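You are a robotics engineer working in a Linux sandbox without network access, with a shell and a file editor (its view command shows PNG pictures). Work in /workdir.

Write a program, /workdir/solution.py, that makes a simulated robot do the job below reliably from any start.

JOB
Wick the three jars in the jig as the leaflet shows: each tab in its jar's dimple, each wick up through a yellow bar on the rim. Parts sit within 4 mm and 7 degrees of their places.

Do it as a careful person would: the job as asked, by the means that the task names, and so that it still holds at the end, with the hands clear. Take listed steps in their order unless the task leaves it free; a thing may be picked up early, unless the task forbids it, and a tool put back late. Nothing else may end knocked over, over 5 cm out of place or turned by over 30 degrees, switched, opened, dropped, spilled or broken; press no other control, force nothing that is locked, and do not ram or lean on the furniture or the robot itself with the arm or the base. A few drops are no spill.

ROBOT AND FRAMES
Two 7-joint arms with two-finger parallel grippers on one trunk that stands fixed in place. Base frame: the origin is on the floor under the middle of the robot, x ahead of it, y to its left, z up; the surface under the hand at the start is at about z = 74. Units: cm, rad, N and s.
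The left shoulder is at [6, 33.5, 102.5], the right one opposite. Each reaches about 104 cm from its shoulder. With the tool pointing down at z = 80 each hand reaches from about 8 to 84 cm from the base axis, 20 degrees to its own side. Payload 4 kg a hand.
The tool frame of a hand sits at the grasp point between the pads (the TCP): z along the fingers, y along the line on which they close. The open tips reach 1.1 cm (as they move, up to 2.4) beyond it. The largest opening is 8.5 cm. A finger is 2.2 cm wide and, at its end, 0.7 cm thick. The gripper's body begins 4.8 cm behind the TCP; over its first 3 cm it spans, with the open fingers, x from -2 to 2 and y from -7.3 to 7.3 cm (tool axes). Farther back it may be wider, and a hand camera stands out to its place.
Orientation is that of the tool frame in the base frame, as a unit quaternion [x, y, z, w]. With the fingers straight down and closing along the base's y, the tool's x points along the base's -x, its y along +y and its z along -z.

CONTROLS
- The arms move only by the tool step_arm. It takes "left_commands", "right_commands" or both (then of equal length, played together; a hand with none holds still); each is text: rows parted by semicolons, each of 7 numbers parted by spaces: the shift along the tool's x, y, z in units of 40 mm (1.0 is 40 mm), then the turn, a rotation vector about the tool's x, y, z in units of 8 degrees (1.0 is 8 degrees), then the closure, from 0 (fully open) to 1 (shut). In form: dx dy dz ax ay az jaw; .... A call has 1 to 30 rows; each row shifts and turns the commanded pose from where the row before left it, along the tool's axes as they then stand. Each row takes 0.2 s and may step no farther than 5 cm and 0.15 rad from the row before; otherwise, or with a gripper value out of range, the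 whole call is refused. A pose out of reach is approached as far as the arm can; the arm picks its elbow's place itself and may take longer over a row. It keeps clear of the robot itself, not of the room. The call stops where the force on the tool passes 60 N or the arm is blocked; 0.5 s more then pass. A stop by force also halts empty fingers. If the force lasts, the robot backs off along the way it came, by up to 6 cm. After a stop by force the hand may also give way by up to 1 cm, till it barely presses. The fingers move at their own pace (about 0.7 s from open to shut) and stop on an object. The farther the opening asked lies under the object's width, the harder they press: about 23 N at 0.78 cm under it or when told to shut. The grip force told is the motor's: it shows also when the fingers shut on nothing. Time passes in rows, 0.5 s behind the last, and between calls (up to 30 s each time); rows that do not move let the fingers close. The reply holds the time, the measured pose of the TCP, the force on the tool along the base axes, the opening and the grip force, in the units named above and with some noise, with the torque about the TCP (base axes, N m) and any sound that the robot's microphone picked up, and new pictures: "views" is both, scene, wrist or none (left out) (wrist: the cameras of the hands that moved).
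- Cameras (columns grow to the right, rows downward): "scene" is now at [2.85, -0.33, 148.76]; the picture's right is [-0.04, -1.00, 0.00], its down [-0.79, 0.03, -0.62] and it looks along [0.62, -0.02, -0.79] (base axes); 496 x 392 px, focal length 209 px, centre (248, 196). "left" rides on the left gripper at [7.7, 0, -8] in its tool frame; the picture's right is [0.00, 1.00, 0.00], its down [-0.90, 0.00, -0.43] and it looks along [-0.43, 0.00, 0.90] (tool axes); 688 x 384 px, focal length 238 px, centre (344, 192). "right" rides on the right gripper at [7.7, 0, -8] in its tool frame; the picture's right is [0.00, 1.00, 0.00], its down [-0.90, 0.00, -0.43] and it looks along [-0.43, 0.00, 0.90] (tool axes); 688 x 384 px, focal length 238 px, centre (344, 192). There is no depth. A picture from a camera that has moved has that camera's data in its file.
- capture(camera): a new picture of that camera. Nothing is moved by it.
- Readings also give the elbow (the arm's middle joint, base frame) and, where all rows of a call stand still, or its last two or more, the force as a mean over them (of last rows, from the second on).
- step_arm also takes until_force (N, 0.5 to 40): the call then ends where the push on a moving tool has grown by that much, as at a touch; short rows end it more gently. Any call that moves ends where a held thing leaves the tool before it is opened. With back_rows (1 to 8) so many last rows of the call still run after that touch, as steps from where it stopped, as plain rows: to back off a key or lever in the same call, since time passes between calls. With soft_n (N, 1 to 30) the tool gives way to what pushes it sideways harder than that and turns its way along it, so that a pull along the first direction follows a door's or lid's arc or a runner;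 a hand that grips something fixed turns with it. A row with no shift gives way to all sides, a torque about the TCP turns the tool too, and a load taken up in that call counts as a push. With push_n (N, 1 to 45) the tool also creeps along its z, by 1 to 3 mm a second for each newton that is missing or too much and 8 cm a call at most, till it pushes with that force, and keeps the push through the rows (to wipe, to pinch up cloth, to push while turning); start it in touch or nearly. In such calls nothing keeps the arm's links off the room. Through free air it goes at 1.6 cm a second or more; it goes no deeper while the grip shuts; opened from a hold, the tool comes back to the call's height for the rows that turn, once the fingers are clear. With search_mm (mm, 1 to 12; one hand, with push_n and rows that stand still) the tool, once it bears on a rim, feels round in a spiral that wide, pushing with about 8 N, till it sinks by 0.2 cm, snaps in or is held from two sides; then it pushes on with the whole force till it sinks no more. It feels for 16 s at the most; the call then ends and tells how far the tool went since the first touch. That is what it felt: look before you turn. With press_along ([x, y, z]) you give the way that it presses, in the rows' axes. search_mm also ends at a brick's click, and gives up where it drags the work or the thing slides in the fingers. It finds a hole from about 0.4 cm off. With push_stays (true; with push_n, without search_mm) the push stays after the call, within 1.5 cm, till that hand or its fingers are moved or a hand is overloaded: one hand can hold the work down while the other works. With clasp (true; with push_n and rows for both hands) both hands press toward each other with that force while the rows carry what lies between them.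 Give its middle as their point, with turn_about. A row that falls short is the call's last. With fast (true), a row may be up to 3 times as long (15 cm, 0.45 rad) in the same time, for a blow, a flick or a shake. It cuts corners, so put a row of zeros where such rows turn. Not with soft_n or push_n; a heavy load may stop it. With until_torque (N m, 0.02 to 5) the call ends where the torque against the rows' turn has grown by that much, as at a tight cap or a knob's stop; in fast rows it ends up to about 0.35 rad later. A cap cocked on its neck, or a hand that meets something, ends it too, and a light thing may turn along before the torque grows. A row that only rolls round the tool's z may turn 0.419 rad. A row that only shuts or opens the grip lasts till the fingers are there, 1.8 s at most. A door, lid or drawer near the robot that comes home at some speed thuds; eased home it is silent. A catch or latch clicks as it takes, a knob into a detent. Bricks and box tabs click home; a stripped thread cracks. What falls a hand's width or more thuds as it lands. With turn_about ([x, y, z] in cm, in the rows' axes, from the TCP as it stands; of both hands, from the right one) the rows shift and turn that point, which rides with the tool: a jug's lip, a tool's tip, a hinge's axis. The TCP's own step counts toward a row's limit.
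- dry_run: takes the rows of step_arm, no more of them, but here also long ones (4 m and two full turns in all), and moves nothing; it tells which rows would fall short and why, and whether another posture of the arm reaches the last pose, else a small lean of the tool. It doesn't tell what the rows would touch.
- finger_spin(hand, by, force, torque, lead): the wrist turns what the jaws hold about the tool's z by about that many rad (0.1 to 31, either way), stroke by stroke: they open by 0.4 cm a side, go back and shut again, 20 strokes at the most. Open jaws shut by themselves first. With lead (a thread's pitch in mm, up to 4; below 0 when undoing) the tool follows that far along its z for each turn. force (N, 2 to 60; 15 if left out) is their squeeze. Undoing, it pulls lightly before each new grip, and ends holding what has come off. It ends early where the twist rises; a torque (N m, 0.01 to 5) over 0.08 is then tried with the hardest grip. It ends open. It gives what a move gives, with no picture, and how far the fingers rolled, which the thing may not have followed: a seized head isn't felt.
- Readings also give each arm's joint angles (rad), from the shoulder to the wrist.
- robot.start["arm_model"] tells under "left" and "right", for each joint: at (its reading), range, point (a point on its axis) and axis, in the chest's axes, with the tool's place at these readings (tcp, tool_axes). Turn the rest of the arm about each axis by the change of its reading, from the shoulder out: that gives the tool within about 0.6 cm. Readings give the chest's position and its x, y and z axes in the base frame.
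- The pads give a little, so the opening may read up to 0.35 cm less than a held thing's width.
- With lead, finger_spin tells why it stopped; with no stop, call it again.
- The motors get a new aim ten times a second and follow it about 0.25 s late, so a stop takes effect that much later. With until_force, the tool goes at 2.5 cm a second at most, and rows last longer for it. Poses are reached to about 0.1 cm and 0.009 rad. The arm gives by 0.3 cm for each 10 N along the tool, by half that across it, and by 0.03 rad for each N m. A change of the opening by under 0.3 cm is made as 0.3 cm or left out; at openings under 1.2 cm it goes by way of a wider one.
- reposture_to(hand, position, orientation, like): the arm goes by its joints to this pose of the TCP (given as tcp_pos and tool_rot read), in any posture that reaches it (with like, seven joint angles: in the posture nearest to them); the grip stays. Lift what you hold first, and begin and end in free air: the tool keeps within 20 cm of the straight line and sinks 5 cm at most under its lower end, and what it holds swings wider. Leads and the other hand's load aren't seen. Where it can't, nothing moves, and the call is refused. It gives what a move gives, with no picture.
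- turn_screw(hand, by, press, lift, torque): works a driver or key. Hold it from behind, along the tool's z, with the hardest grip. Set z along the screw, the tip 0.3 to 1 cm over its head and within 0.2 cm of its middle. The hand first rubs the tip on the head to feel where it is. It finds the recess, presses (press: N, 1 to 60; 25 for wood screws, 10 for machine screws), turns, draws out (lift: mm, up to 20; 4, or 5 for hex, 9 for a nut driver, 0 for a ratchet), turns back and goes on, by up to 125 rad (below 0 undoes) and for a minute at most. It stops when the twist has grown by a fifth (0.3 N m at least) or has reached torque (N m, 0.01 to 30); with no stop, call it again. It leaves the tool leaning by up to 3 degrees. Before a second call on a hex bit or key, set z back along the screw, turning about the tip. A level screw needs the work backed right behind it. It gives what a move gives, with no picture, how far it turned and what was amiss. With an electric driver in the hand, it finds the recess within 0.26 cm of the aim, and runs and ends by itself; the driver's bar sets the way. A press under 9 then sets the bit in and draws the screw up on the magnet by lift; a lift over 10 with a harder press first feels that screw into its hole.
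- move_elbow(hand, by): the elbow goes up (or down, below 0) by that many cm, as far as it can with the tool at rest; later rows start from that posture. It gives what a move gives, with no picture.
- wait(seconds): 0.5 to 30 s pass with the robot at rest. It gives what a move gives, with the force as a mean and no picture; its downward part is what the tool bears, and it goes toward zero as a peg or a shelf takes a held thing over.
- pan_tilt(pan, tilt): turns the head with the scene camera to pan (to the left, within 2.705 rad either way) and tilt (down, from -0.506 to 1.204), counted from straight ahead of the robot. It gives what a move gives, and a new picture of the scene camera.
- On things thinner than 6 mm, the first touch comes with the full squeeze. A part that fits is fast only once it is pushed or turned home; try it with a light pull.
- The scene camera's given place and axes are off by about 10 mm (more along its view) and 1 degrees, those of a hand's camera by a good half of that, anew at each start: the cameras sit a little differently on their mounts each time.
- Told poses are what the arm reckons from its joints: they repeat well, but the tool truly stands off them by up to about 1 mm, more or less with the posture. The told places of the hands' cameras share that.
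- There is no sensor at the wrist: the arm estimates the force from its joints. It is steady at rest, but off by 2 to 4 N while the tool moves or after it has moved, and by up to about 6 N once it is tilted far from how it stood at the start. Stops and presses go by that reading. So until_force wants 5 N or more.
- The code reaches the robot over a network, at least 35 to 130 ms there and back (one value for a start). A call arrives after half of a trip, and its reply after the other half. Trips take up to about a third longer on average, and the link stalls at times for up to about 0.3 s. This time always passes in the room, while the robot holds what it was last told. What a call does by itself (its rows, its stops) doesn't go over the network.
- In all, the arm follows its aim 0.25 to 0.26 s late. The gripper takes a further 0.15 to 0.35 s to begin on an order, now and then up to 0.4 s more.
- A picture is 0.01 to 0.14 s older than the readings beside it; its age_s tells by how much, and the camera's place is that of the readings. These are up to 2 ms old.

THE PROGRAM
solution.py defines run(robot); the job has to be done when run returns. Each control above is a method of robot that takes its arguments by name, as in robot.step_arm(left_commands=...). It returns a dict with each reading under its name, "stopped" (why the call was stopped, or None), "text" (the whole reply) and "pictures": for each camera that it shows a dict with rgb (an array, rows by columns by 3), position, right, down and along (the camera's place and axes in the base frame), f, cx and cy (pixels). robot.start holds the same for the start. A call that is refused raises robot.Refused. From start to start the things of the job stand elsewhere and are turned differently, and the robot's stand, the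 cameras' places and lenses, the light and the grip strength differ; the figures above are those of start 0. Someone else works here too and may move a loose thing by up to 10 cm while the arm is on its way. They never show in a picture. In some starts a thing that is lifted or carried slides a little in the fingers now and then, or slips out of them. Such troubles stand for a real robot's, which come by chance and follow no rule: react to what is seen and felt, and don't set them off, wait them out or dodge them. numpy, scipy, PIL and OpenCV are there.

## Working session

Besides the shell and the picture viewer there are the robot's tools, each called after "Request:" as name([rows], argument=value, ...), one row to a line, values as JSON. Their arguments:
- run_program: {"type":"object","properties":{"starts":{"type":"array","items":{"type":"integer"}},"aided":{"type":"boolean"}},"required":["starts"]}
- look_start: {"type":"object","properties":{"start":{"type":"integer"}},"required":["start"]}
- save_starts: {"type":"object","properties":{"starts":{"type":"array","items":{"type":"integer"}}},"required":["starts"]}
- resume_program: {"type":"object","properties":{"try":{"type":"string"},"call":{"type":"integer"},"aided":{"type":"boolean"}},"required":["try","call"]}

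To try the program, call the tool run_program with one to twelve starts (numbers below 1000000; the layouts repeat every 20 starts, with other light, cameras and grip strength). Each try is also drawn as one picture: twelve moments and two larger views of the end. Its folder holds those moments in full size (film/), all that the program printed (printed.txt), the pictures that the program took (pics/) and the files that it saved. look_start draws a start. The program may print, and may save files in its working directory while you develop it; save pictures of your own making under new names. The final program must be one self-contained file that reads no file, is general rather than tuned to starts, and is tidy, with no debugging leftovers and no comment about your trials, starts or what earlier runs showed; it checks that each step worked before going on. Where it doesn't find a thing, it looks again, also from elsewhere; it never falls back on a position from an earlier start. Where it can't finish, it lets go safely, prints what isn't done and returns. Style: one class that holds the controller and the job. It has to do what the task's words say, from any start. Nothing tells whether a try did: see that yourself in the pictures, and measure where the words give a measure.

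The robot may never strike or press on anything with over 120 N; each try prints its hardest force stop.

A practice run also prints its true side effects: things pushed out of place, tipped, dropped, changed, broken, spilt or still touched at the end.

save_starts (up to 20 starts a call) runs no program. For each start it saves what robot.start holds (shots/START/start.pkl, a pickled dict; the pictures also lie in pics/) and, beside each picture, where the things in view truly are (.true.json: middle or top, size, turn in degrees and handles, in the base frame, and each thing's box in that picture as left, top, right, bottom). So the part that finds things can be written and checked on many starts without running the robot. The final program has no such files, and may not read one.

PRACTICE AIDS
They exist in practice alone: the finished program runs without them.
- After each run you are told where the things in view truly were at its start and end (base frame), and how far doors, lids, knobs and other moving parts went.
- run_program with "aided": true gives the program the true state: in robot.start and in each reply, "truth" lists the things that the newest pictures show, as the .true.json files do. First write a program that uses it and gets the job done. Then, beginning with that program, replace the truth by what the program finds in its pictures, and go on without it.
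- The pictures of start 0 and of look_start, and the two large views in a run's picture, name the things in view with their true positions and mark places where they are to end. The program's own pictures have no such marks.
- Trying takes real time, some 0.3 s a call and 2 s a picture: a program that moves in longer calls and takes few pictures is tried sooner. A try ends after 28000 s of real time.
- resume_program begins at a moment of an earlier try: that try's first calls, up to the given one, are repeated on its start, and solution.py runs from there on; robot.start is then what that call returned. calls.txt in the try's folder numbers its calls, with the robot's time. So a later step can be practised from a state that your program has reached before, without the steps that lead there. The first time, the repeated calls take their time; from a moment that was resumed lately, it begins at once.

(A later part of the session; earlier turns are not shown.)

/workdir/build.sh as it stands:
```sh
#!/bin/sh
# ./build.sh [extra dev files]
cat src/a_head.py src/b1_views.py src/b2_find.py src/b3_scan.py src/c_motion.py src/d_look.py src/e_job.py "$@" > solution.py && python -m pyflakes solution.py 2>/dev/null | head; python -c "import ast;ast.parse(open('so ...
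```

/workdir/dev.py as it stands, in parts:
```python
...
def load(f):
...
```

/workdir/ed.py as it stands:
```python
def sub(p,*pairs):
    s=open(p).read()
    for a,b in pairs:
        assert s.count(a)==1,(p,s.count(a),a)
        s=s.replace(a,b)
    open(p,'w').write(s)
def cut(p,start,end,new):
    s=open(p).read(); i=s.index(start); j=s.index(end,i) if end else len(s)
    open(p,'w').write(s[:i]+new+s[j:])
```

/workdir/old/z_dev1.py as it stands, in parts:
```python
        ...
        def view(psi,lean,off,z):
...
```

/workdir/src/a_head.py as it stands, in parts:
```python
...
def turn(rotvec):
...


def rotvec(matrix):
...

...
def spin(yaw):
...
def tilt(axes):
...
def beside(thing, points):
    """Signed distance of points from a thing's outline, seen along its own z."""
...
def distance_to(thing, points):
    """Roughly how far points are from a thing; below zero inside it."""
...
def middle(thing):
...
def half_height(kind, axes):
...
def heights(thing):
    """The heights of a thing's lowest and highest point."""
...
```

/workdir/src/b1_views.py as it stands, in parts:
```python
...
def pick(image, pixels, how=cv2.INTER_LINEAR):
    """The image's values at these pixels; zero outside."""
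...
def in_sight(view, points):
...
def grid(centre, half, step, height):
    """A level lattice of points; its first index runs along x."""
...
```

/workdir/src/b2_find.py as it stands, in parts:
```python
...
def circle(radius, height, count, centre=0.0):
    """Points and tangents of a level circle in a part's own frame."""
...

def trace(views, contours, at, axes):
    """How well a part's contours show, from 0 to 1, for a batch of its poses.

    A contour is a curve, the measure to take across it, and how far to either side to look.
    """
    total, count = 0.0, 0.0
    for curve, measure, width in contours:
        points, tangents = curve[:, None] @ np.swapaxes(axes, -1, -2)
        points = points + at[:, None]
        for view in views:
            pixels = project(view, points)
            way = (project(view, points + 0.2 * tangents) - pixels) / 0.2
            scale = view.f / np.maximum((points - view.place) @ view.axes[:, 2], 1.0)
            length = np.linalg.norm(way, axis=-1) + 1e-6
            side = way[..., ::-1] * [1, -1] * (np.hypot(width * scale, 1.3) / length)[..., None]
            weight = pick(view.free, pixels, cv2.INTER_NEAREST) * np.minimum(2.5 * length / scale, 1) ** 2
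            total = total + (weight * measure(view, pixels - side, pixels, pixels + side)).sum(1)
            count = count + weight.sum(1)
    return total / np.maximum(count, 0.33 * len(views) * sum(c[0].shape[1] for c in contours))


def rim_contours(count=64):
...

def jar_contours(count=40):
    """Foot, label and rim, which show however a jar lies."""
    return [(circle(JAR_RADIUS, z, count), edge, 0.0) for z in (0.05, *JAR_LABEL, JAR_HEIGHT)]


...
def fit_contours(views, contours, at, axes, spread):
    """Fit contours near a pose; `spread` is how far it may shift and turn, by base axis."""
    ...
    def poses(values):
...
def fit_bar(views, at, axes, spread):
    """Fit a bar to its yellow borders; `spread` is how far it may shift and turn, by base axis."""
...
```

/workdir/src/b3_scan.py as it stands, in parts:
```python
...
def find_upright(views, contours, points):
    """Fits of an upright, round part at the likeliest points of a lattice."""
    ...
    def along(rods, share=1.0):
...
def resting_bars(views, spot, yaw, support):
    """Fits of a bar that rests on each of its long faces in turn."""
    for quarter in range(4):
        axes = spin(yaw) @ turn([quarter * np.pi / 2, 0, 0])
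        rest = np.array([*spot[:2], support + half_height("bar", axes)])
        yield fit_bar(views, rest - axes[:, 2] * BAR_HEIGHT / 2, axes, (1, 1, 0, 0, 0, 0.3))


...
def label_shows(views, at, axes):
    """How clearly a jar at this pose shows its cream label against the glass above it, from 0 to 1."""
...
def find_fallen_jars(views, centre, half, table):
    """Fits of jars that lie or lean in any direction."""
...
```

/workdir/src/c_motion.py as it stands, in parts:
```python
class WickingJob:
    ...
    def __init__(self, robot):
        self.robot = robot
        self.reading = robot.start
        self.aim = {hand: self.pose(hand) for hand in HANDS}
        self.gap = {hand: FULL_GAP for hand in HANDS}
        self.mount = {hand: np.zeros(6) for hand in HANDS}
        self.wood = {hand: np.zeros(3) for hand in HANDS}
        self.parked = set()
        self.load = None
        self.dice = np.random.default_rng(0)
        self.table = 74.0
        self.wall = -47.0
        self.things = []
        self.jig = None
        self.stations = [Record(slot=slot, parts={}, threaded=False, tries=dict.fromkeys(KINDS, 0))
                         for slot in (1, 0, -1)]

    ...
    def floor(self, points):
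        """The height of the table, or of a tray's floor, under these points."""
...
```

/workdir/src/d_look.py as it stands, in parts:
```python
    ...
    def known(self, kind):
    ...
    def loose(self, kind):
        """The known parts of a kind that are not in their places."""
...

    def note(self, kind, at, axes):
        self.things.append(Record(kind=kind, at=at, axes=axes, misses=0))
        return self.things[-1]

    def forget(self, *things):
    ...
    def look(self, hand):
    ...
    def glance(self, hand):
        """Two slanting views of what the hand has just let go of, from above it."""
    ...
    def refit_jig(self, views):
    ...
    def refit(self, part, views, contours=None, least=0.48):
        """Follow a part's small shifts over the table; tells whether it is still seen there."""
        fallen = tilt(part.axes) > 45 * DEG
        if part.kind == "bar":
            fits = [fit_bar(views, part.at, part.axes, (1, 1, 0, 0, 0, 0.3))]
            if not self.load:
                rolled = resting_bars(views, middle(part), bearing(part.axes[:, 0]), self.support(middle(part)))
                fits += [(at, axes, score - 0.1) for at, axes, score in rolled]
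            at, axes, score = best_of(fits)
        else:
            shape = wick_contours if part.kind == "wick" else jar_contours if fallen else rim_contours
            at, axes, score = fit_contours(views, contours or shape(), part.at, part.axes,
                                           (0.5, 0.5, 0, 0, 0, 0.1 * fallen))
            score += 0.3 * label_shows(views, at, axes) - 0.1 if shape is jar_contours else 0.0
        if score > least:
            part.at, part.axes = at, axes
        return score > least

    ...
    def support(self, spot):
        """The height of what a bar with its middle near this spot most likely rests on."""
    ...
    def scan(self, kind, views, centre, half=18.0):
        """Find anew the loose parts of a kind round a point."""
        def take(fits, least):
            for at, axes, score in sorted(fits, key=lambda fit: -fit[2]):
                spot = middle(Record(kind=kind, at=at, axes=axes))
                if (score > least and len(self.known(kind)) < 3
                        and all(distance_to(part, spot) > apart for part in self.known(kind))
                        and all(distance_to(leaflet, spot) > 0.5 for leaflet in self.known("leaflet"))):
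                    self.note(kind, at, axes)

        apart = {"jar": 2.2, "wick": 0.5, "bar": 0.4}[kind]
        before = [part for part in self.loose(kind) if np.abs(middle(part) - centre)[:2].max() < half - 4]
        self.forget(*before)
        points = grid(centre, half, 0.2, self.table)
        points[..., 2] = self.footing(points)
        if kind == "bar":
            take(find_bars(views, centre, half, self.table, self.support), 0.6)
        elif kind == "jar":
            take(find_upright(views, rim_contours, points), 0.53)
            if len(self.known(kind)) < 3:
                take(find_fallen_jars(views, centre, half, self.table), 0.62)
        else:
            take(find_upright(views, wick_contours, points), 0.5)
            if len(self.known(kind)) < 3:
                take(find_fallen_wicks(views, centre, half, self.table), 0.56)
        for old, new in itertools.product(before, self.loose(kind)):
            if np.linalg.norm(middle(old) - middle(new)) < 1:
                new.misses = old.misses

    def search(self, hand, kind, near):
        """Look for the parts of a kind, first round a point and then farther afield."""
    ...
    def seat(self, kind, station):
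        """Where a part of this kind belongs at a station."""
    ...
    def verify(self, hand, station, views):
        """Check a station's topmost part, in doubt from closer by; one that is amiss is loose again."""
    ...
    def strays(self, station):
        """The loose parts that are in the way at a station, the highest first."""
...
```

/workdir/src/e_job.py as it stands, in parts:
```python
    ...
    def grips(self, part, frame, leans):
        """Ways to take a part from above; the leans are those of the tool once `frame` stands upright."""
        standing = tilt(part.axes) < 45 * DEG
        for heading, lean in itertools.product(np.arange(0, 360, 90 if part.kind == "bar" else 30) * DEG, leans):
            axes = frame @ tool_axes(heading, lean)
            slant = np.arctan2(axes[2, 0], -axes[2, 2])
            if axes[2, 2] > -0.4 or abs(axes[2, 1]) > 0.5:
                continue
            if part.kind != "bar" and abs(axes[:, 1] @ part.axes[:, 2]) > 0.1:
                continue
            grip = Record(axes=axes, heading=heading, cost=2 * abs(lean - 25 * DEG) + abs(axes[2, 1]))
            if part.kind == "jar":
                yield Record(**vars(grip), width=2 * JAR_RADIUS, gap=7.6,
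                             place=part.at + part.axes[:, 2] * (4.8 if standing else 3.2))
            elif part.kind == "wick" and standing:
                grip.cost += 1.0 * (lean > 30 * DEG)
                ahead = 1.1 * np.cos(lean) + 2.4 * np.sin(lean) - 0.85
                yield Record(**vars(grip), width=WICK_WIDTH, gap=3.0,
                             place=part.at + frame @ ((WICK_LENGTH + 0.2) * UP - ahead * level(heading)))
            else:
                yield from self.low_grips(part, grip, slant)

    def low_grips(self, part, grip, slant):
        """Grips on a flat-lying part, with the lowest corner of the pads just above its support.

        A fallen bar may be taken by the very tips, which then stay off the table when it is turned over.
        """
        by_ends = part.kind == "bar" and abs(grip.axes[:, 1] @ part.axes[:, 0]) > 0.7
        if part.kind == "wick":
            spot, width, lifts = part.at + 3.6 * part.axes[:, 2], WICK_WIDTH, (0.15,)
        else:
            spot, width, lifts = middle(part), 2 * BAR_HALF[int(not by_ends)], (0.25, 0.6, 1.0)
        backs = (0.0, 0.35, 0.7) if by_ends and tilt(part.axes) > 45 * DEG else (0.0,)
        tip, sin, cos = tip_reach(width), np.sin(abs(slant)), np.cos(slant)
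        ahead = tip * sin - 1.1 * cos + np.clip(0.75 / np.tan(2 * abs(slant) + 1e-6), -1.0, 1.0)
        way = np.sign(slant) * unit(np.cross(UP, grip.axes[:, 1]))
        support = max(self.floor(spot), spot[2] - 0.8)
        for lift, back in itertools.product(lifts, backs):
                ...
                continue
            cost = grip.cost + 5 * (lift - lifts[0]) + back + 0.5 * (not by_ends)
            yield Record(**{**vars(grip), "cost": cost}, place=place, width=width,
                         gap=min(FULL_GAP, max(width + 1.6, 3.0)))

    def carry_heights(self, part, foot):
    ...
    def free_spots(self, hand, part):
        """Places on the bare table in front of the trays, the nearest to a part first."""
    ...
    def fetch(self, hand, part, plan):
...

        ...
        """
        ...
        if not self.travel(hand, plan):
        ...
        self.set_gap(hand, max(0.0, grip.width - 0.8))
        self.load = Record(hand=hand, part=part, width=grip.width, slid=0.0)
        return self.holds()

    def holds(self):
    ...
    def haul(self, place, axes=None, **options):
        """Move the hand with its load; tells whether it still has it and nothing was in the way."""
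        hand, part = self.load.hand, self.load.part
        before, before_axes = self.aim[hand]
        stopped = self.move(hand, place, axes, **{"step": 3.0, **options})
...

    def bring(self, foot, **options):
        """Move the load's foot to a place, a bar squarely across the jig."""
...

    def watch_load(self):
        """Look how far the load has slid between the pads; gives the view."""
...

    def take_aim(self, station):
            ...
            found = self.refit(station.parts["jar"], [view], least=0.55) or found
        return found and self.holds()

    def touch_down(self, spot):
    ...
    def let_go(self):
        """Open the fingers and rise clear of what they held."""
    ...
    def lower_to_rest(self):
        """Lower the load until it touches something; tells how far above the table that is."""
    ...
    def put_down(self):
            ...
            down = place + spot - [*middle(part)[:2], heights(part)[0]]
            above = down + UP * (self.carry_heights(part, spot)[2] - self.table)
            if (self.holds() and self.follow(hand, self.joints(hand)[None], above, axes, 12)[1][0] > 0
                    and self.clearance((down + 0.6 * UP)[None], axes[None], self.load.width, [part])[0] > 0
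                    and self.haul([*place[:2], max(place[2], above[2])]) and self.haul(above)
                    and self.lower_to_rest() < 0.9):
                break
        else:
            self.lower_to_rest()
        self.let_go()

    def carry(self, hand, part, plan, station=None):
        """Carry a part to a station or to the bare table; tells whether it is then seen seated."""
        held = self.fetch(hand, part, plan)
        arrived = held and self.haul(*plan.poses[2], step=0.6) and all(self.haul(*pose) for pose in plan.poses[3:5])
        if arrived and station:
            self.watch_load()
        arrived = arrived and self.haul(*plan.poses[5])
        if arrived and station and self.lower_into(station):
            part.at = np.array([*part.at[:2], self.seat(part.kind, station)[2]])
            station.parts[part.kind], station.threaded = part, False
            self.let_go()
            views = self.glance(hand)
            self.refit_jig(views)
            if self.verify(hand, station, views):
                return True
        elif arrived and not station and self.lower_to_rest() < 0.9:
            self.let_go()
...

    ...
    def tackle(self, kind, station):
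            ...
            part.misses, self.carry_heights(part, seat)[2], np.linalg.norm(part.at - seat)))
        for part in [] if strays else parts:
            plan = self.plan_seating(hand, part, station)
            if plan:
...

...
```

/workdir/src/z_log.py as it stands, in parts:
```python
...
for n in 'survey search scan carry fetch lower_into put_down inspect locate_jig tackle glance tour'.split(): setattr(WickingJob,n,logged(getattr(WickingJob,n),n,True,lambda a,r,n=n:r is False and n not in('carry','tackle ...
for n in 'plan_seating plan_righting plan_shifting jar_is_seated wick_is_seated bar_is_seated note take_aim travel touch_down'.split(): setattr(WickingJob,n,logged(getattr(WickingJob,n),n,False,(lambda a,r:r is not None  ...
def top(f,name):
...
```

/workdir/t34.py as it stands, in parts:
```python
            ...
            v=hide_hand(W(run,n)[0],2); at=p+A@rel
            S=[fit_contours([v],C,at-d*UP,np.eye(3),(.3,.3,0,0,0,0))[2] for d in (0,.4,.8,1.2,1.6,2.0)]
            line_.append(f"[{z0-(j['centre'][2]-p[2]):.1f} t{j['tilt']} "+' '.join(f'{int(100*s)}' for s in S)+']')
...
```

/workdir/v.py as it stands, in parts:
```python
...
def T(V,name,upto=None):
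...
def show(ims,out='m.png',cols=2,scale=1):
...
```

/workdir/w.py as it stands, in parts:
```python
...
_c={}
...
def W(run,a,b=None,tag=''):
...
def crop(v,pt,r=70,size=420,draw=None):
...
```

```bash
cd /workdir && sed -i 's/(.3,.3,0,0,0,0))\[2\] for d in (0,.4,.8,1.2,1.6,2.0)/(.9,.9,.25,.25,.25,0))[2] for d in (0,.4,.8,1.2,1.6,2.0,2.4)/' t34.py && time python t34.py '011_start1[259]' '011_start5' '015_start10[13]' '015_start117' 2>&1 | cut -c1-200
```

```text
011_start12 
  46: [0.0 t0 81 78 52 30 50 39 32] [0.0 t0 86 82 54 56 49 37 34] [0.1 t0 87 83 56 56 50 38 34] 
  72: [0.0 t0 83 79 51 54 49 39 31] [0.0 t0 87 83 56 53 50 37 28] [-0.0 t0 84 83 56 53 46 38 33] 
  97: [2.0 t0 43 28 45 51 50 65 64] [2.0 t11 35 48 41 54 54 58 60] 
  137: [-0.1 t0 84 81 54 52 44 33 36] [0.0 t0 84 83 52 54 45 35 32] [0.0 t0 84 83 53 54 47 36 32]
011_start15 
  47: [-0.0 t0 73 74 51 49 39 36 23] [0.0 t0 77 74 55 53 43 23 26] [-0.0 t0 77 74 70 52 42 22 22] 
  73: [1.5 t24 54 35 36 38 41 35 29] [1.6 t17 48 44 42 44 47 45 43] 
  113: [-0.1 t0 74 74 51 50 47 28 26] [-0.0 t0 76 75 51 51 29 28 26] [-0.0 t0 75 75 52 51 27 22 26] 
  139: [0.0 t0 72 73 51 27 46 28 26] [0.0 t0 78 76 54 51 42 27 23] [0.0 t0 77 76 52 51 44 24 28]
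011_start19 
  47: [-0.0 t1 63 59 43 42 34 29 22] [0.1 t1 61 61 45 42 39 32 21] [-0.0 t1 60 59 46 45 37 28 25] 
  73: [0.0 t0 58 57 43 38 31 28 21] [-0.0 t0 56 51 40 44 26 25 14] [0.0 t0 54 50 40 41 31 24 20] 
  99: [0.5 t3 39 54 55 38 38 31 17] [0.5 t3 53 76 77 51 50 36 23] [0.5 t3 59 76 77 53 47 40 23]
011_start5 
  46: [-0.0 t0 79 81 53 49 44 23 26] [-0.0 t0 84 56 56 50 25 25 26] [-0.0 t0 82 82 55 50 25 25 28] 
  97: [-0.0 t0 77 76 55 51 42 28 25] [-0.0 t0 84 82 54 53 28 33 26] [-0.0 t0 84 79 54 49 29 33 26] 
  123: [2.1 t0 28 27 51 35 59 64 65] [2.0 t1 26 23 43 47 48 68 69] 
  163: [-0.0 t0 84 55 53 49 34 31 30] [-0.0 t0 81 81 55 53 33 31 28] [-0.1 t0 83 81 55 50 33 24 25]
015_start101 
  72: [0.0 t0 45 41 39 38 34 26 11] 
  111: [0.0 t0 58 58 42 42 41 29 22] [0.1 t0 76 73 54 49 43 33 26] [0.1 t0 77 72 52 50 44 34 27] 
  134: [-0.0 t0 67 66 49 46 40 29 31] [-0.0 t0 74 73 50 53 42 37 22] [0.0 t0 74 72 51 51 42 35 23] 
  160: [0.0 t0 45 40 42 43 37 26 24] [0.0 t0 52 52 45 40 35 24 15] [0.0 t0 54 51 46 40 36 25 16]
015_start103 
  46: [-0.0 t0 46 49 39 37 33 19 20] [-0.0 t1 56 51 44 42 21 21 23] [0.0 t1 56 57 44 39 20 22 24] 
  72: [0.0 t0 66 70 50 48 44 24 24] [0.0 t0 68 69 53 53 36 22 23] [0.0 t0 68 68 52 52 47 25 27] 
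  98: 
  134: [-0.0 t0 70 71 50 48 42 27 24] [-0.0 t0 66 65 51 53 36 23 24] [0.0 t0 66 64 51 50 36 24 26]
015_start117 
  46: [1.4 t1 35 35 61 69 71 70 50] [1.5 t13 35 35 37 48 50 48 70] 
  99: [-0.0 t0 82 81 55 52 37 25 30] 
  159: [0.1 t0 71 75 53 52 43 35 24] [-0.0 t0 79 76 49 50 43 27 31] [0.0 t0 77 78 50 51 40 32 28] 
  185: [-0.0 t1 77 76 54 51 40 32 30] [-0.0 t0 81 77 53 52 30 28 28] [0.0 t0 81 77 53 33 26 26 30]
real	0m12.185s
user	0m12.287s
sys	0m0.088s
```

```bash
cd /workdir && cat > t35.py <<'EOF'
# jar candidates with features from all logged jar searches
from w import *
import glob,sys,w,re
def dark_stripe(view,before,at,after):
    before,at,after=(pick(view.light,p) for p in (before,at,after))
    step=np.maximum(np.minimum(before,after)-at,0)
    return step/(step+0.15)
DR=[(circle(JAR_RADIUS-0.13,JAR_HEIGHT-.05,64),dark_stripe,0.22)]
out=[]
for run in sorted(sum((glob.glob(f'runs/{a}') for a in sys.argv[2:]),[])):
    run=run[5:]; lines=open(f'runs/{run}/trace.txt').read().split('\n'); last=0
    for l in lines:
        if re.search(r' tour left',l): last=int(l.split()[0])
        m=re.search(r'^(\d+) t\d+ +scan jar #(\d) \[(.*?)\]',l)
        if not m: continue
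        n=int(m[1]); c=np.array([float(x) for x in m[3].split()]); V=[v for v in W(run,last,n) if v.hand=='left']
        if len(V)<3 or not V[0].truth: continue
        J=T(V,'candle jar'); trays=[Record(kind='tray',at=np.array([*t['centre'][:2],74.]),axes=spin(t['yaw']*DEG)) for k in('jar tray','wick tray') for t in T(V,k)]
        jig=[Record(kind='jig',at=np.array([*t['centre'][:2],74.]),axes=spin(t['yaw']*DEG)) for t in T(V,'jar jig')]
        def foot(P):
            h=74+.4*np.any([np.zeros(P.shape[:-1]),*[beside(t,P)<0 for t in trays]],0)
            for g in jig[:1]:
                h=np.where(beside(g,P)<0,76.6,h)
                for s in(-1,0,1): h=np.where(np.linalg.norm((P-g.at-8.5*s*g.axes[:,0])[...,:2],axis=-1)<2,75.2,h)
            return h
        P=grid(c,18,.2,74.); P[...,2]=foot(P)
        for tag,fits in(('U',find_upright(V,rim_contours,P)),('F',find_fallen_jars(V,c,18,74.))):
            for at,A,s in fits:
                r=Record(kind='jar',at=at,axes=A); mid=middle(r); t=min(J,key=lambda t:np.linalg.norm(t['centre']-mid)); d=np.linalg.norm(t['centre']-mid)
                ok=d<.6 and abs(t['tilt']-tilt(A)/DEG)<12
                f=lambda C:trace(V,C,at[None],A)[0]
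                out.append(dict(run=run,n=n,tag=tag,ok=ok,d=d,mid=mid,tilt=tilt(A)/DEG,s=s,rim=f(rim_contours()),dark=f(DR),body=f(jar_contours()),label=label_shows(V,at,A),low=heights(r)[0]-foot(mid[None])[0],floor=foot(mid[None])[0],off=np.abs(mid-c)[:2].max(),tt=t['tilt']))
    w._c.clear()
pickle.dump(out,open(sys.argv[1],'wb'))
EOF
(python t35.py j1.pkl '009_*' '011_*' '015_start117' '015_start108' & python t35.py j2.pkl '014_*' '015_start10[0-3]' & wait) 2>&1 | tail; ls -la j1.pkl j2.pkl
```

```text
Still running in the background as job /tmp/bash_jobs.1000/564d5f2aa99b (pid 6229).
```

```bash
cd /workdir && cp -r src old/src_ctx5a && cat > e1.py <<'EOF'
from ed import *
sub('src/b2_find.py',
('''def trace(views, contours, at, axes):''','''def dark_stripe(view, before, at, after):
    before, at, after = (pick(view.light, pixels) for pixels in (before, at, after))
    step = np.maximum(np.minimum(before, after) - at, 0)
    return step / (step + 0.15)


def trace(views, contours, at, axes):'''),
('''def jar_contours(count=40):''','''def dark_rim_contours(count=64):
    return [(circle(JAR_RADIUS - 0.13, JAR_HEIGHT - 0.05, count), dark_stripe, 0.22)]


def jar_contours(count=40):'''))
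sub('src/e_job.py',
('width=grip.width, slid=0.0)','width=grip.width, slid=0.0, sag=0.0)'),
('''    def bring(self, foot, **options):''','''    def convey(self, place, axes):
        """Move the load sideways; a jar goes in short legs, as one that sank could drag things along."""
        part, (start, start_axes) = self.load.part, self.aim[self.load.hand]
        if part.kind != "jar" or tilt(part.axes) > 10 * DEG:
            return self.haul(place, axes)
        swing, legs = rotvec(axes @ start_axes.T), int(np.ceil(np.linalg.norm(place - start) / 4))
        return all(self.hangs_true(self.look(self.load.hand))
                   and self.haul(start + share * (place - start), turn(share * swing) @ start_axes)
                   for share in np.linspace(0, 1, legs + 1)[1:])

    def bring(self, foot, **options):'''),
('''    def watch_load(self):''','''    def hangs_true(self, view):
        """Whether the load is still held, and a jar has not sunk between the pads."""
        part, drops = self.load.part, np.arange(0, 2.5, 0.4)
        if part.kind == "jar":
            scores = [fit_contours([view], dark_rim_contours(), part.at - drop * UP, part.axes,
                                   (0.3, 0.3, 0, 0, 0, 0))[2] - 0.03 * drop for drop in drops]
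            if drops[np.argmax(scores)] > 1:
                self.load.sag = drops[-1]
        return self.holds() and not self.load.sag

    def watch_load(self):'''),
('''        return found and self.holds()
''','''        return self.hangs_true(view) and found
'''),
('''        hand, part = self.load.hand, self.load.part
        for spot in self.free_spots(hand, part):''','''        hand, part, sag = self.load.hand, self.load.part, self.load.sag
        for spot in self.free_spots(hand, part):'''),
('[2] - self.table)\n            if (self.holds()','[2] - self.table + sag)\n            if (self.holds()'),
('and self.lower_to_rest() < 0.9):\n                break','and self.lower_to_rest() < 0.9 + sag):\n                break'),
('''        arrived = held and self.haul(*plan.poses[2], step=0.6) and all(self.haul(*pose) for pose in plan.poses[3:5])
        if arrived and station:
            self.watch_load()
        arrived = arrived and self.haul(*plan.poses[5])
''','''        lifted, across, raised, over = plan.poses[2:6]
        arrived = held and self.haul(*lifted, step=0.6) and self.convey(*across) and self.haul(*raised)
        if arrived and station and part.kind != "jar":
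            self.watch_load()
        arrived = arrived and self.convey(*over)
'''),
)
EOF
python e1.py; cat /tmp/bash_jobs.1000/564d5f2aa99b/stdout; ls j*.pkl
```

```text
j2.pkl
```

```bash
cd /workdir && ls j*.pkl; ps aux | grep t35 | head -3; grep -c "scan jar" runs/009_*/trace.txt runs/011_*/trace.txt runs/015_start1{17,08}/trace.txt | tr '\n' ' '; cat > t36.py <<'EOF'
import pickle,numpy as np,glob
D=sum((pickle.load(open(f,'rb')) for f in glob.glob('j[0-9].pkl')),[])
def q(x): return ' '.join(f'{v:.2f}' for v in np.percentile(x,[0,2,10,50,90,98,100])) if len(x) else '-'
for tag in 'UF':
    for name,sel in(('true',lambda d:d['ok']),('false far',lambda d:d['d']>3),('false near',lambda d:not d['ok'] and d['d']<=3)):
        S=[d for d in D if d['tag']==tag and sel(d) and d['off']<15]; print(tag,name,len(S))
        for k in('s','dark','body','label','low'): print('   ',k,q([d[k] for d in S]))
EOF
python t36.py
```

```text
j2.pkl
agent     6521  0.0  0.0   4320  2648 ?        S    10:14   0:00 grep t35
runs/009_start13/trace.txt:1 runs/009_start17/trace.txt:1 runs/009_start5/trace.txt:22 runs/009_start6/trace.txt:1 runs/009_start7/trace.txt:21 runs/009_start8/trace.txt:1 runs/011_start10/trace.txt:1 runs/011_start12/trace.txt:2 runs/011_start14/trace.txt:1 runs/011_start15/trace.txt:2 runs/011_start16/trace.txt:1 runs/011_start18/trace.txt:1 runs/011_start19/trace.txt:1 runs/011_start5/trace.txt:3 runs/011_start6/trace.txt:1 runs/011_start8/trace.txt:1 runs/015_start117/trace.txt:28 runs/015_start108/trace.txt:3 U true 60
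    s 0.52 0.54 0.56 0.67 0.73 0.75 0.75
    dark 0.06 0.09 0.11 0.23 0.42 0.57 0.61
    body 0.40 0.42 0.47 0.58 0.64 0.67 0.67
    label 0.00 0.00 0.00 0.80 0.97 0.97 0.98
    low 0.00 0.00 0.00 0.00 0.00 0.00 0.00
U false far 158
    s 0.28 0.30 0.32 0.36 0.40 0.42 0.44
    dark 0.01 0.01 0.02 0.03 0.05 0.07 0.13
    body 0.23 0.24 0.27 0.33 0.39 0.45 0.46
    label 0.00 0.00 0.00 0.08 0.48 0.64 0.72
    low -0.40 0.00 0.00 0.00 0.00 0.00 0.00
U false near 0
    s -
    dark -
    body -
    label -
    low -
F true 0
    s -
    dark -
    body -
    label -
    low -
F false far 232
    s 0.30 0.31 0.34 0.40 0.48 0.52 0.56
    dark 0.00 0.01 0.01 0.03 0.05 0.09 0.10
    body 0.28 0.29 0.32 0.39 0.46 0.49 0.50
    label 0.00 0.00 0.00 0.00 0.12 0.48 0.61
    low -1.84 -1.66 -0.88 -0.48 -0.09 0.90 2.66
F false near 116
    s 0.43 0.46 0.49 0.62 0.73 0.77 0.79
    dark 0.01 0.02 0.03 0.05 0.09 0.12 0.21
    body 0.40 0.41 0.45 0.53 0.58 0.58 0.59
    label 0.00 0.00 0.00 0.28 0.71 0.91 0.94
    low -1.79 -1.74 -1.31 0.24 1.41 1.79 1.89
```

```bash
cd /workdir && cat > e2.py <<'EOF'
from ed import *
sub('src/c_motion.py',('        self.things = []\n','        self.things = []\n        self.forgotten = []\n'))
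sub('src/d_look.py',
('''    def note(self, kind, at, axes):
        self.things.append(Record(kind=kind, at=at, axes=axes, misses=0))
''','''    def note(self, kind, at, axes, misses=0):
        self.things.append(Record(kind=kind, at=at, axes=axes, misses=misses))
'''),
('''        def take(fits, least):
            for at, axes, score in sorted(fits, key=lambda fit: -fit[2]):
                spot = middle(Record(kind=kind, at=at, axes=axes))
                if (score > least and len(self.known(kind)) < 3
                        and all(distance_to(part, spot) > apart for part in self.known(kind))
                        and all(distance_to(leaflet, spot) > 0.5 for leaflet in self.known("leaflet"))):
                    self.note(kind, at, axes)
''','''        def take(fits, least):
            found = [Record(kind=kind, at=at, axes=axes, score=score) for at, axes, score in fits]
            for part in found:
                part.misses = max((old.misses for old in self.forgotten if old.kind == kind
                                   and np.linalg.norm(middle(old) - middle(part)) < 1.5), default=0)
                part.score -= 0.02 * max(0, part.misses - 2)
            for part in sorted(found, key=lambda part: -part.score):
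                if (part.score > least and len(self.known(kind)) < 3
                        and all(distance_to(other, middle(part)) > apart for other in self.known(kind))
                        and all(distance_to(other, middle(part)) > 0.5 for other in self.known("leaflet"))):
                    self.note(kind, part.at, part.axes, part.misses)
'''),
('''        self.forget(*before)
''','''        self.forget(*before)
        self.forgotten += before
'''),
('''        for old, new in itertools.product(before, self.loose(kind)):
            if np.linalg.norm(middle(old) - middle(new)) < 1:
                new.misses = old.misses
''',''))
sub('src/b3_scan.py',
('''    """Fits of a bar that rests on each of its long faces in turn."""
    for quarter in range(4):
        axes = spin(yaw) @ turn([quarter * np.pi / 2, 0, 0])
        rest = np.array([*spot[:2], support + half_height("bar", axes)])
        yield fit_bar(views, rest - axes[:, 2] * BAR_HEIGHT / 2, axes, (1, 1, 0, 0, 0, 0.3))
''','''    """Fits of a bar that rests on each of its long faces in turn, or on an edge and its feet."""
    for roll, doubt in ((0, 0), (90, 0), (180, 0), (270, 0), (60, 0.03), (300, 0.03)):
        axes = spin(yaw) @ turn([roll * DEG, 0, 0])
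        at = spot - axes[:, 2] * BAR_HEIGHT / 2
        at[2] = support - (np.concatenate(BAR_BLOCKS) @ axes[2]).min()
        at, axes, score = fit_bar(views, at, axes, (1, 1, 0, 0, 0, 0.3))
        yield at, axes, score - doubt
'''))
sub('src/e_job.py',
('''            else:
                yield from self.low_grips(part, grip, slant)

    def low_grips(self, part, grip, slant):
        """Grips on a flat-lying part, with the lowest corner of the pads just above its support.
''','''            elif part.kind == "wick":
                for along in (3.6, 2.6, 4.8, 6.2, 7.6):
                    spot = part.at + along * part.axes[:, 2]
                    if spot[2] > self.floor(spot) + 0.35:
                        yield from self.low_grips(part, spot, grip, slant, 0.5 * abs(along - 3.6))
            else:
                yield from self.low_grips(part, middle(part), grip, slant)

    def low_grips(self, part, spot, grip, slant, cost=0.0):
        """Grips on a spot of a flat-lying part, with the lowest corner of the pads just above its support.
'''),
('''            spot, width, lifts = part.at + 3.6 * part.axes[:, 2], WICK_WIDTH, (0.15,)
        else:
            spot, width, lifts = middle(part), 2 * BAR_HALF[int(not by_ends)], (0.25, 0.6, 1.0)
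''','''            width, lifts = WICK_WIDTH, (0.15,)
        else:
            width, lifts = 2 * BAR_HALF[int(not by_ends)], (0.25, 0.6, 1.0)
'''),
('''            cost = grip.cost + 5 * (lift - lifts[0]) + back + 0.5 * (not by_ends)
            yield Record(**{**vars(grip), "cost": cost}, place=place, width=width,
                         gap=min(FULL_GAP, max(width + 1.6, 3.0)))
''','''            yield Record(axes=grip.axes, heading=grip.heading, place=place, width=width,
                         gap=min(FULL_GAP, max(width + 1.6, 3.0)),
                         cost=grip.cost + cost + 5 * (lift - lifts[0]) + back + 0.5 * (not by_ends))
'''),
('''        for part in [] if strays else parts:
''','''        for part in strays[:1]:
            if part.kind == kind and part.misses < 2 and np.linalg.norm(part.at - seat) < 0.6:
                part.misses += 2
                return self.accept(hand, part, station)
        for part in [] if strays else parts:
'''),
('''            part.at = np.array([*part.at[:2], self.seat(part.kind, station)[2]])
            station.parts[part.kind], station.threaded = part, False
            self.let_go()
            views = self.glance(hand)
            self.refit_jig(views)
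            if self.verify(hand, station, views):
                return True
''','''            self.let_go()
            if self.accept(hand, part, station, self.glance(hand)):
                return True
'''),
('''    def carry(self, hand, part, plan, station=None):''','''    def accept(self, hand, part, station, views=()):
        """Count a part as placed at a station, if it is seen to be seated there."""
        part.at = np.array([*part.at[:2], self.seat(part.kind, station)[2]])
        station.parts[part.kind], station.threaded = part, False
        if views:
            self.refit_jig(views)
        return self.verify(hand, station, views)

    def carry(self, hand, part, plan, station=None):'''))
EOF
python e2.py; cat /tmp/bash_jobs.1000/564d5f2aa99b/stdout; ls j*.pkl; grep -n "misses" src/*.py
```

```text
j2.pkl
src/b1_views.py:156:    """Parameters that make a misfit small and stay near zero; misses beyond each scale count little."""
src/b1_views.py:174:        misses = np.stack([project(view, specks) for view in views], 1) - pixels
src/b1_views.py:175:        return misses[seen].ravel() / noise
src/b2_find.py:208:    def misses(change):
src/b2_find.py:218:        change = settle(lambda change: misses(change) * clarity, change, scales)
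src/b2_find.py:219:    return (*pose(change), np.mean(np.minimum(clarity / 0.7, 1) * np.exp(-misses(change) ** 2 / 2)))
src/d_look.py:12:    def note(self, kind, at, axes, misses=0):
src/d_look.py:13:        self.things.append(Record(kind=kind, at=at, axes=axes, misses=misses))
src/d_look.py:179:                part.misses = max((old.misses for old in self.forgotten if old.kind == kind
src/d_look.py:181:                part.score -= 0.02 * max(0, part.misses - 2)
src/d_look.py:186:                    self.note(kind, part.at, part.axes, part.misses)
src/e_job.py:86:                      + self.dice.uniform(0, min(part.misses, 3)))
src/e_job.py:164:            if in_sight(view, spots).mean() > 0.8 and not self.refit(part, [view]) and part.misses < 2:
src/e_job.py:322:        part.misses += 1
src/e_job.py:324:        if held is not None or part.misses > 2:
src/e_job.py:338:            part.misses, self.carry_heights(part, seat)[2], np.linalg.norm(part.at - seat)))
src/e_job.py:340:            if part.kind == kind and part.misses < 2 and np.linalg.norm(part.at - seat) < 0.6:
src/e_job.py:341:                part.misses += 2
```

```bash
cd /workdir && cat > t37.py <<'EOF'
import re,glob,numpy as np
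S={}
for f in glob.glob('runs/01[145]_*/trace.txt'):
    kind=None; seen=set()
    for l in open(f):
        m=re.match(r'(\d+) t\d+ +!?fetch \w+ (\w+)\[.*?\]t(\d+)',l)
        if m: kind=m[2]+('F' if int(m[3])>45 else ''); k=0
        if '=fetch' in l or ' search' in l or '!search' in l: kind=None
        m=re.match(r'(\d+) t\d+ +=fit_\w+ .* (-?[\d.]+)\)$',l.strip())
        if m and kind and m[1] not in seen: seen.add(m[1]); S.setdefault((kind,min(k,2)),[]).append(float(m[2])); k+=1
for k in sorted(S): print(k,len(S[k]),np.percentile(S[k],[0,3,10,50,90]).round(2))
EOF
python t37.py; ls j*.pkl
```

```text
('bar', 0) 84 [0.79 0.81 0.89 0.97 0.98]
('bar', 1) 84 [0.57 0.65 0.85 0.97 1.  ]
('bar', 2) 83 [0.49 0.69 0.81 0.93 0.98]
('barF', 0) 55 [0.52 0.8  0.89 0.96 0.99]
('barF', 1) 55 [0.59 0.64 0.68 0.92 0.98]
('barF', 2) 37 [0.53 0.56 0.63 0.85 0.96]
('jar', 0) 91 [0.17 0.52 0.59 0.72 0.77]
('jar', 1) 89 [0.15 0.3  0.6  0.77 0.8 ]
('jar', 2) 83 [0.6  0.62 0.67 0.77 0.8 ]
('jarF', 0) 12 [0.45 0.45 0.46 0.47 0.48]
('jarF', 1) 12 [0.47 0.47 0.48 0.48 0.54]
('jarF', 2) 12 [0.39 0.39 0.39 0.39 0.51]
('wick', 0) 81 [0.4  0.48 0.69 0.77 0.8 ]
('wick', 1) 79 [0.41 0.64 0.69 0.77 0.8 ]
('wick', 2) 79 [0.42 0.62 0.72 0.78 0.81]
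('wickF', 0) 3 [0.75 0.75 0.75 0.76 0.77]
('wickF', 1) 3 [0.75 0.75 0.75 0.77 0.8 ]
('wickF', 2) 2 [0.78 0.78 0.78 0.79 0.8 ]
j2.pkl
```

```bash
cd /workdir && cat > e3.py <<'EOF'
from ed import *
sub('src/d_look.py',
('''        if score > least:
            part.at, part.axes = at, axes
''','''        if score > (0.72 if part.kind == "bar" else least):
            part.at, part.axes = at, axes
'''))
sub('src/e_job.py',
('''            if in_sight(view, spots).mean() > 0.8 and not self.refit(part, [view]) and part.misses < 2:
                return False
''','''            gone = in_sight(view, spots).mean() > 0.8 and not self.refit(part, [view])
            if gone and part.misses < 2 and tilt(part.axes) < 45 * DEG:
                return False
'''),
('''            if part.kind == kind and part.misses < 2 and np.linalg.norm(part.at - seat) < 0.6:
''','''            if (part.kind == kind and part.misses < 2 and tilt(part.axes) < 10 * DEG
                    and np.linalg.norm(part.at - seat) < 0.6):
'''))
EOF
python e3.py; sleep 420; ls j*.pkl
```

```text
j1.pkl
j2.pkl
```

```bash
cd /workdir && python t36.py && cat > t38.py <<'EOF'
import pickle,numpy as np,glob
D=sum((pickle.load(open(f,'rb')) for f in glob.glob('j[0-9].pkl')),[])
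def p(d): print(d['run'],d['n'],d['tag'],d['ok'],f"d{d['d']:.1f} t{d['tilt']:.0f}/{d['tt']} s{d['s']:.2f} dark{d['dark']:.2f} body{d['body']:.2f} lab{d['label']:.2f} low{d['low']:.1f} off{d['off']:.0f}",d['mid'].round(1))
print('worst true U'); [p(d) for d in sorted([d for d in D if d['tag']=='U' and d['ok']],key=lambda d:d['s'])[:8]]
print('best false U'); [p(d) for d in sorted([d for d in D if d['tag']=='U' and not d['ok']],key=lambda d:-d['s'])[:10]]
print('worst true F'); [p(d) for d in sorted([d for d in D if d['tag']=='F' and d['ok']],key=lambda d:d['s'])[:8]]
print('best false F far'); [p(d) for d in sorted([d for d in D if d['tag']=='F' and d['d']>3],key=lambda d:-d['s'])[:10]]
EOF
python t38.py
```

```text
U true 167
    s 0.52 0.54 0.60 0.68 0.74 0.76 0.77
    dark 0.06 0.10 0.15 0.26 0.51 0.60 0.65
    body 0.40 0.43 0.47 0.58 0.66 0.68 0.71
    label 0.00 0.00 0.00 0.81 0.97 0.97 0.98
    low 0.00 0.00 0.00 0.00 0.00 0.00 0.00
U false far 576
    s 0.28 0.29 0.31 0.35 0.41 0.44 0.46
    dark 0.01 0.02 0.02 0.03 0.05 0.07 0.13
    body 0.19 0.23 0.26 0.32 0.39 0.44 0.47
    label 0.00 0.00 0.00 0.08 0.39 0.58 0.72
    low -0.40 0.00 0.00 0.00 0.00 0.00 0.40
U false near 11
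    s 0.28 0.28 0.29 0.33 0.39 0.40 0.40
    dark 0.02 0.02 0.03 0.04 0.05 0.06 0.06
    body 0.26 0.26 0.26 0.31 0.35 0.35 0.35
    label 0.00 0.00 0.00 0.11 0.21 0.23 0.23
    low 0.00 0.00 0.00 0.00 0.00 0.00 0.00
F true 33
    s 0.65 0.65 0.65 0.72 0.78 0.84 0.89
    dark 0.02 0.03 0.04 0.08 0.09 0.10 0.10
    body 0.36 0.36 0.36 0.43 0.48 0.55 0.62
    label 0.88 0.93 0.97 0.98 0.99 0.99 0.99
    low -0.21 -0.16 -0.03 0.14 0.19 0.20 0.21
F false far 732
    s 0.24 0.31 0.35 0.41 0.51 0.60 0.63
    dark 0.00 0.01 0.01 0.03 0.07 0.10 0.15
    body 0.23 0.29 0.34 0.40 0.48 0.52 0.59
    label 0.00 0.00 0.00 0.00 0.14 0.51 0.85
    low -2.73 -1.73 -0.96 -0.49 -0.03 0.99 2.66
F false near 328
    s 0.40 0.44 0.48 0.62 0.76 0.83 0.89
    dark 0.01 0.02 0.03 0.06 0.10 0.17 0.24
    body 0.31 0.38 0.42 0.53 0.58 0.60 0.63
    label 0.00 0.00 0.00 0.33 0.71 0.89 0.94
    low -1.79 -1.65 -1.19 0.18 1.20 1.65 1.89
worst true U
015_start100 157 U True d0.1 t0/0 s0.52 dark0.17 body0.40 lab0.00 low0.0 off0 [44.9 -3.9 76.9]
014_start101 72 U True d0.1 t0/0 s0.54 dark0.10 body0.47 lab0.00 low0.0 off4 [64.8 -0.6 76.9]
015_start101 97 U True d0.1 t0/0 s0.54 dark0.10 body0.47 lab0.00 low0.0 off3 [64.2 -1.  76.9]
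014_start100 107 U True d0.1 t0/0 s0.54 dark0.26 body0.42 lab0.00 low0.0 off0 [45.  32.4 76.9]
011_start15 99 U True d0.1 t0/0 s0.55 dark0.19 body0.44 lab0.80 low0.0 off1 [52.5  8.2 76.9]
015_start100 123 U True d0.1 t0/0 s0.55 dark0.22 body0.49 lab0.96 low0.0 off8 [64.   0.7 78.1]
011_start15 33 U True d0.2 t0/0 s0.56 dark0.36 body0.46 lab0.40 low0.0 off9 [44.8 27.8 76.9]
014_start102 133 U True d0.1 t0/0 s0.56 dark0.23 body0.42 lab0.00 low0.0 off0 [52.8  7.9 76.9]
best false U
009_start7 87 U False d23.6 t0/0 s0.51 dark0.04 body0.41 lab0.09 low0.0 off18 [ 68.  -17.5  77.3]
009_start7 142 U False d23.4 t0/0 s0.51 dark0.04 body0.40 lab0.07 low0.0 off18 [ 68.  -17.5  77.3]
009_start7 563 U False d23.4 t0/0 s0.50 dark0.03 body0.40 lab0.09 low0.0 off17 [ 68.1 -17.5  77.3]
009_start7 453 U False d23.4 t0/0 s0.50 dark0.04 body0.39 lab0.08 low0.0 off17 [ 67.9 -17.3  77.3]
009_start7 398 U False d23.5 t0/0 s0.50 dark0.04 body0.41 lab0.10 low0.0 off17 [ 68.  -17.5  77.3]
009_start7 618 U False d23.4 t0/0 s0.50 dark0.04 body0.40 lab0.10 low0.0 off17 [ 68.1 -17.5  77.3]
009_start7 673 U False d23.5 t0/0 s0.50 dark0.02 body0.40 lab0.12 low0.0 off18 [ 67.8 -17.6  77.3]
009_start7 343 U False d22.4 t0/0 s0.50 dark0.03 body0.39 lab0.10 low0.0 off17 [ 67.4 -16.9  77.3]
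009_start7 197 U False d23.2 t0/0 s0.50 dark0.05 body0.39 lab0.09 low0.0 off17 [ 68.1 -17.3  77.3]
009_start7 252 U False d23.5 t0/0 s0.50 dark0.03 body0.41 lab0.08 low0.0 off18 [ 68.  -17.6  77.3]
worst true F
015_start117 124 F True d0.3 t92/90 s0.60 dark0.03 body0.35 lab0.83 low-0.1 off15 [45.   4.2 76.8]
015_start117 236 F True d0.5 t89/90 s0.65 dark0.05 body0.36 lab0.97 low0.2 off8 [45.   4.4 77. ]
015_start117 626 F True d0.5 t89/90 s0.65 dark0.04 body0.36 lab0.97 low0.2 off8 [45.   4.4 77. ]
015_start117 470 F True d0.5 t89/90 s0.65 dark0.05 body0.36 lab0.96 low-0.0 off8 [45.   4.4 76.8]
015_start117 548 F True d0.5 t89/90 s0.65 dark0.04 body0.36 lab0.97 low0.2 off8 [45.   4.4 77. ]
015_start117 353 F True d0.5 t89/90 s0.65 dark0.05 body0.36 lab0.97 low-0.0 off8 [45.   4.4 76.8]
015_start117 665 F True d0.5 t89/90 s0.65 dark0.06 body0.36 lab0.97 low-0.0 off8 [45.   4.4 76.8]
015_start117 431 F True d0.6 t89/90 s0.65 dark0.04 body0.36 lab0.98 low0.2 off8 [45.   4.4 77. ]
best false F far
011_start12 123 F False d3.9 t66/0 s0.68 dark0.05 body0.42 lab0.84 low0.1 off18 [ 55.  -12.9  80.5]
015_start100 157 F False d24.9 t44/0 s0.67 dark0.02 body0.38 lab0.97 low2.5 off18 [ 27.2 -21.   80.6]
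015_start100 176 F False d21.5 t55/0 s0.64 dark0.02 body0.45 lab0.61 low0.5 off18 [ 45.3 -25.3  78.5]
009_start7 893 F False d20.2 t59/0 s0.63 dark0.07 body0.39 lab0.80 low0.1 off14 [22.6  2.2 78. ]
015_start117 85 F False d13.0 t65/0 s0.62 dark0.01 body0.55 lab0.23 low-0.1 off12 [49.1 -9.4 77.6]
009_start7 893 F False d18.6 t59/0 s0.61 dark0.06 body0.39 lab0.76 low0.2 off14 [22.6  4.6 78.1]
009_start5 352 F False d32.8 t65/0 s0.60 dark0.01 body0.59 lab0.00 low-0.1 off14 [ 63.3 -28.1  78.1]
015_start117 85 F False d17.5 t54/0 s0.60 dark0.03 body0.34 lab0.85 low1.2 off13 [23.9  7.5 79.2]
009_start5 268 F False d32.8 t65/0 s0.60 dark0.00 body0.59 lab0.07 low-0.1 off14 [ 63.6 -28.   78. ]
015_start117 302 F False d13.7 t81/90 s0.60 dark0.03 body0.50 lab0.34 low0.1 off13 [49.8 -8.7 77.3]
```

```bash
cd /workdir && cat > t39.py <<'EOF'
from w import *
run='015_start117'; V=[v for v in W(run,222,236) if v.hand=='left']; print([v.n for v in V], [t for t in T(V,'candle jar') if t['tilt']>5])
F=sorted(find_fallen_jars(V,np.array([45,4,74.]),4,74.),key=lambda f:-f[2])[:4]
for at,A,s in F: print(at.round(2),A[:,2].round(2),round(s,2),trace(V,jar_contours(),at[None],A),label_shows(V,at,A))
at,A,s=F[0]
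C=[(at+c[0][0]@A.T,col) for c,col in zip(jar_contours(24),[(255,0,0),(0,255,0),(0,255,0),(0,0,255)])]
show([crop(v,at+2.9*A[:,2],50,380) for v in V[:4]]+[crop(v,at+2.9*A[:,2],50,380,C) for v in V[:4]],'m.png',4)
EOF
python t39.py
```

```text
[224, 227, 229, 231, 233, 236] [{'name': 'candle jar', 'centre': [44.7, 4.0, 76.8], 'size': [5.6, 5.6, 5.8], 'yaw': 128.0, 'tilt': 90, 'foot_top_z': [73.8, 79.8]}]
[47.02  5.79 76.9 ] [-0.79 -0.61 -0.01] 0.73 [0.4310214] 0.9762944039844331
[42.75  2.56 76.82] [0.8  0.61 0.01] 0.64 [0.3569397] 0.9596145493643624
[49.25  2.69 79.34] [-0.12 -0.91  0.39] 0.27 [0.19004158] 0.2643939328480916
[48.67 -1.95 81.44] [ 0.11  0.91 -0.4 ] 0.21 [0.18515735] 0.07261957441057477
```

View /workdir/m.png

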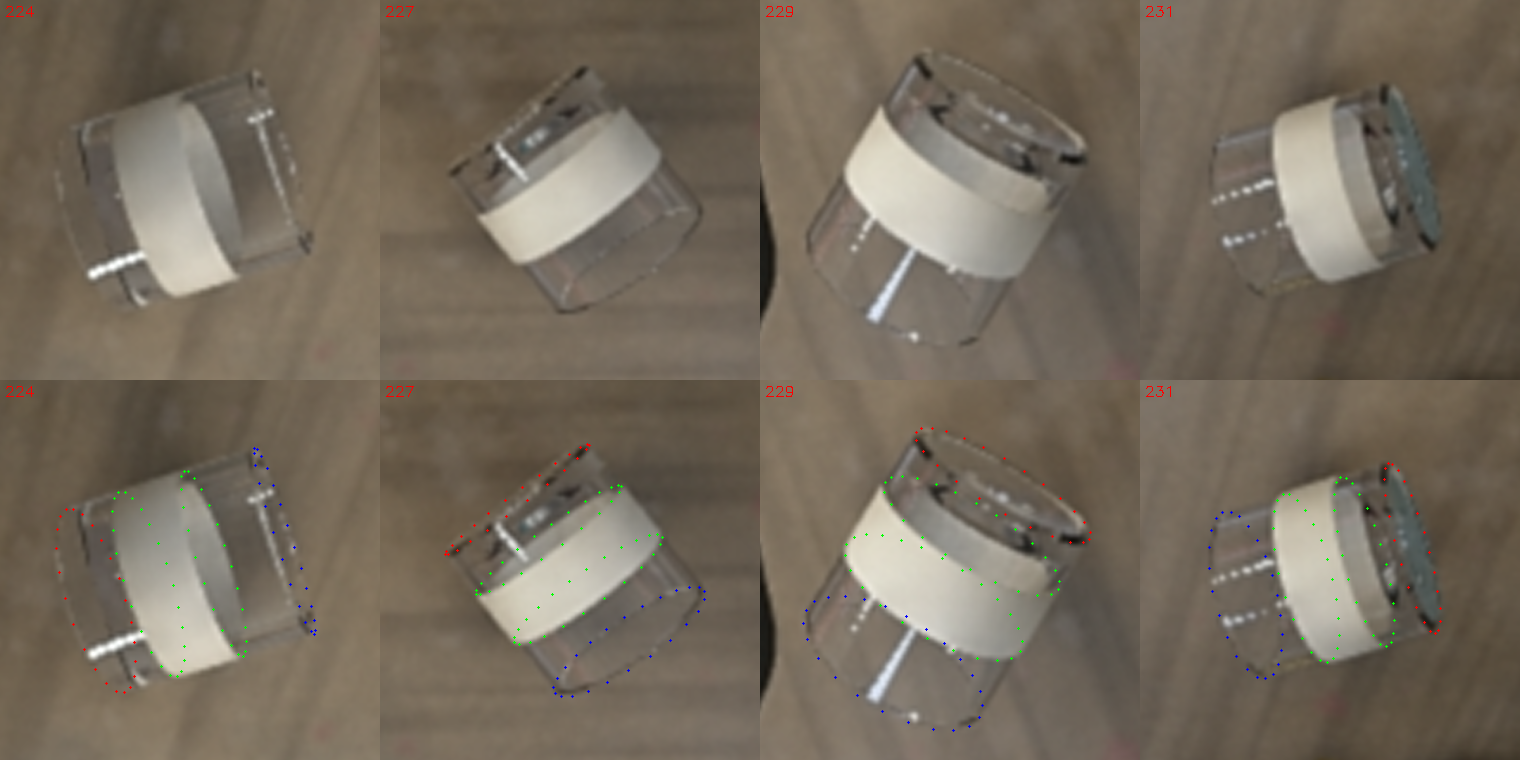

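```bash
cd /workdir && cat > e4.py <<'EOF'
from ed import *
sub('src/d_look.py',
('''                part.score -= 0.02 * max(0, part.misses - 2)
''','''                aside = np.abs(middle(part) - centre)[:2].max()
                part.score -= 0.02 * max(0, part.misses - 2) + 0.015 * max(0, aside - 13)
'''),
('rim_contours, points), 0.53)','rim_contours, points), 0.48)'))
sub('src/z_log.py',("take_aim travel touch_down'","take_aim hangs_true travel touch_down'"))
EOF
python e4.py; ./build.sh src/z_log.py
```

```text
1728 solution.py
```

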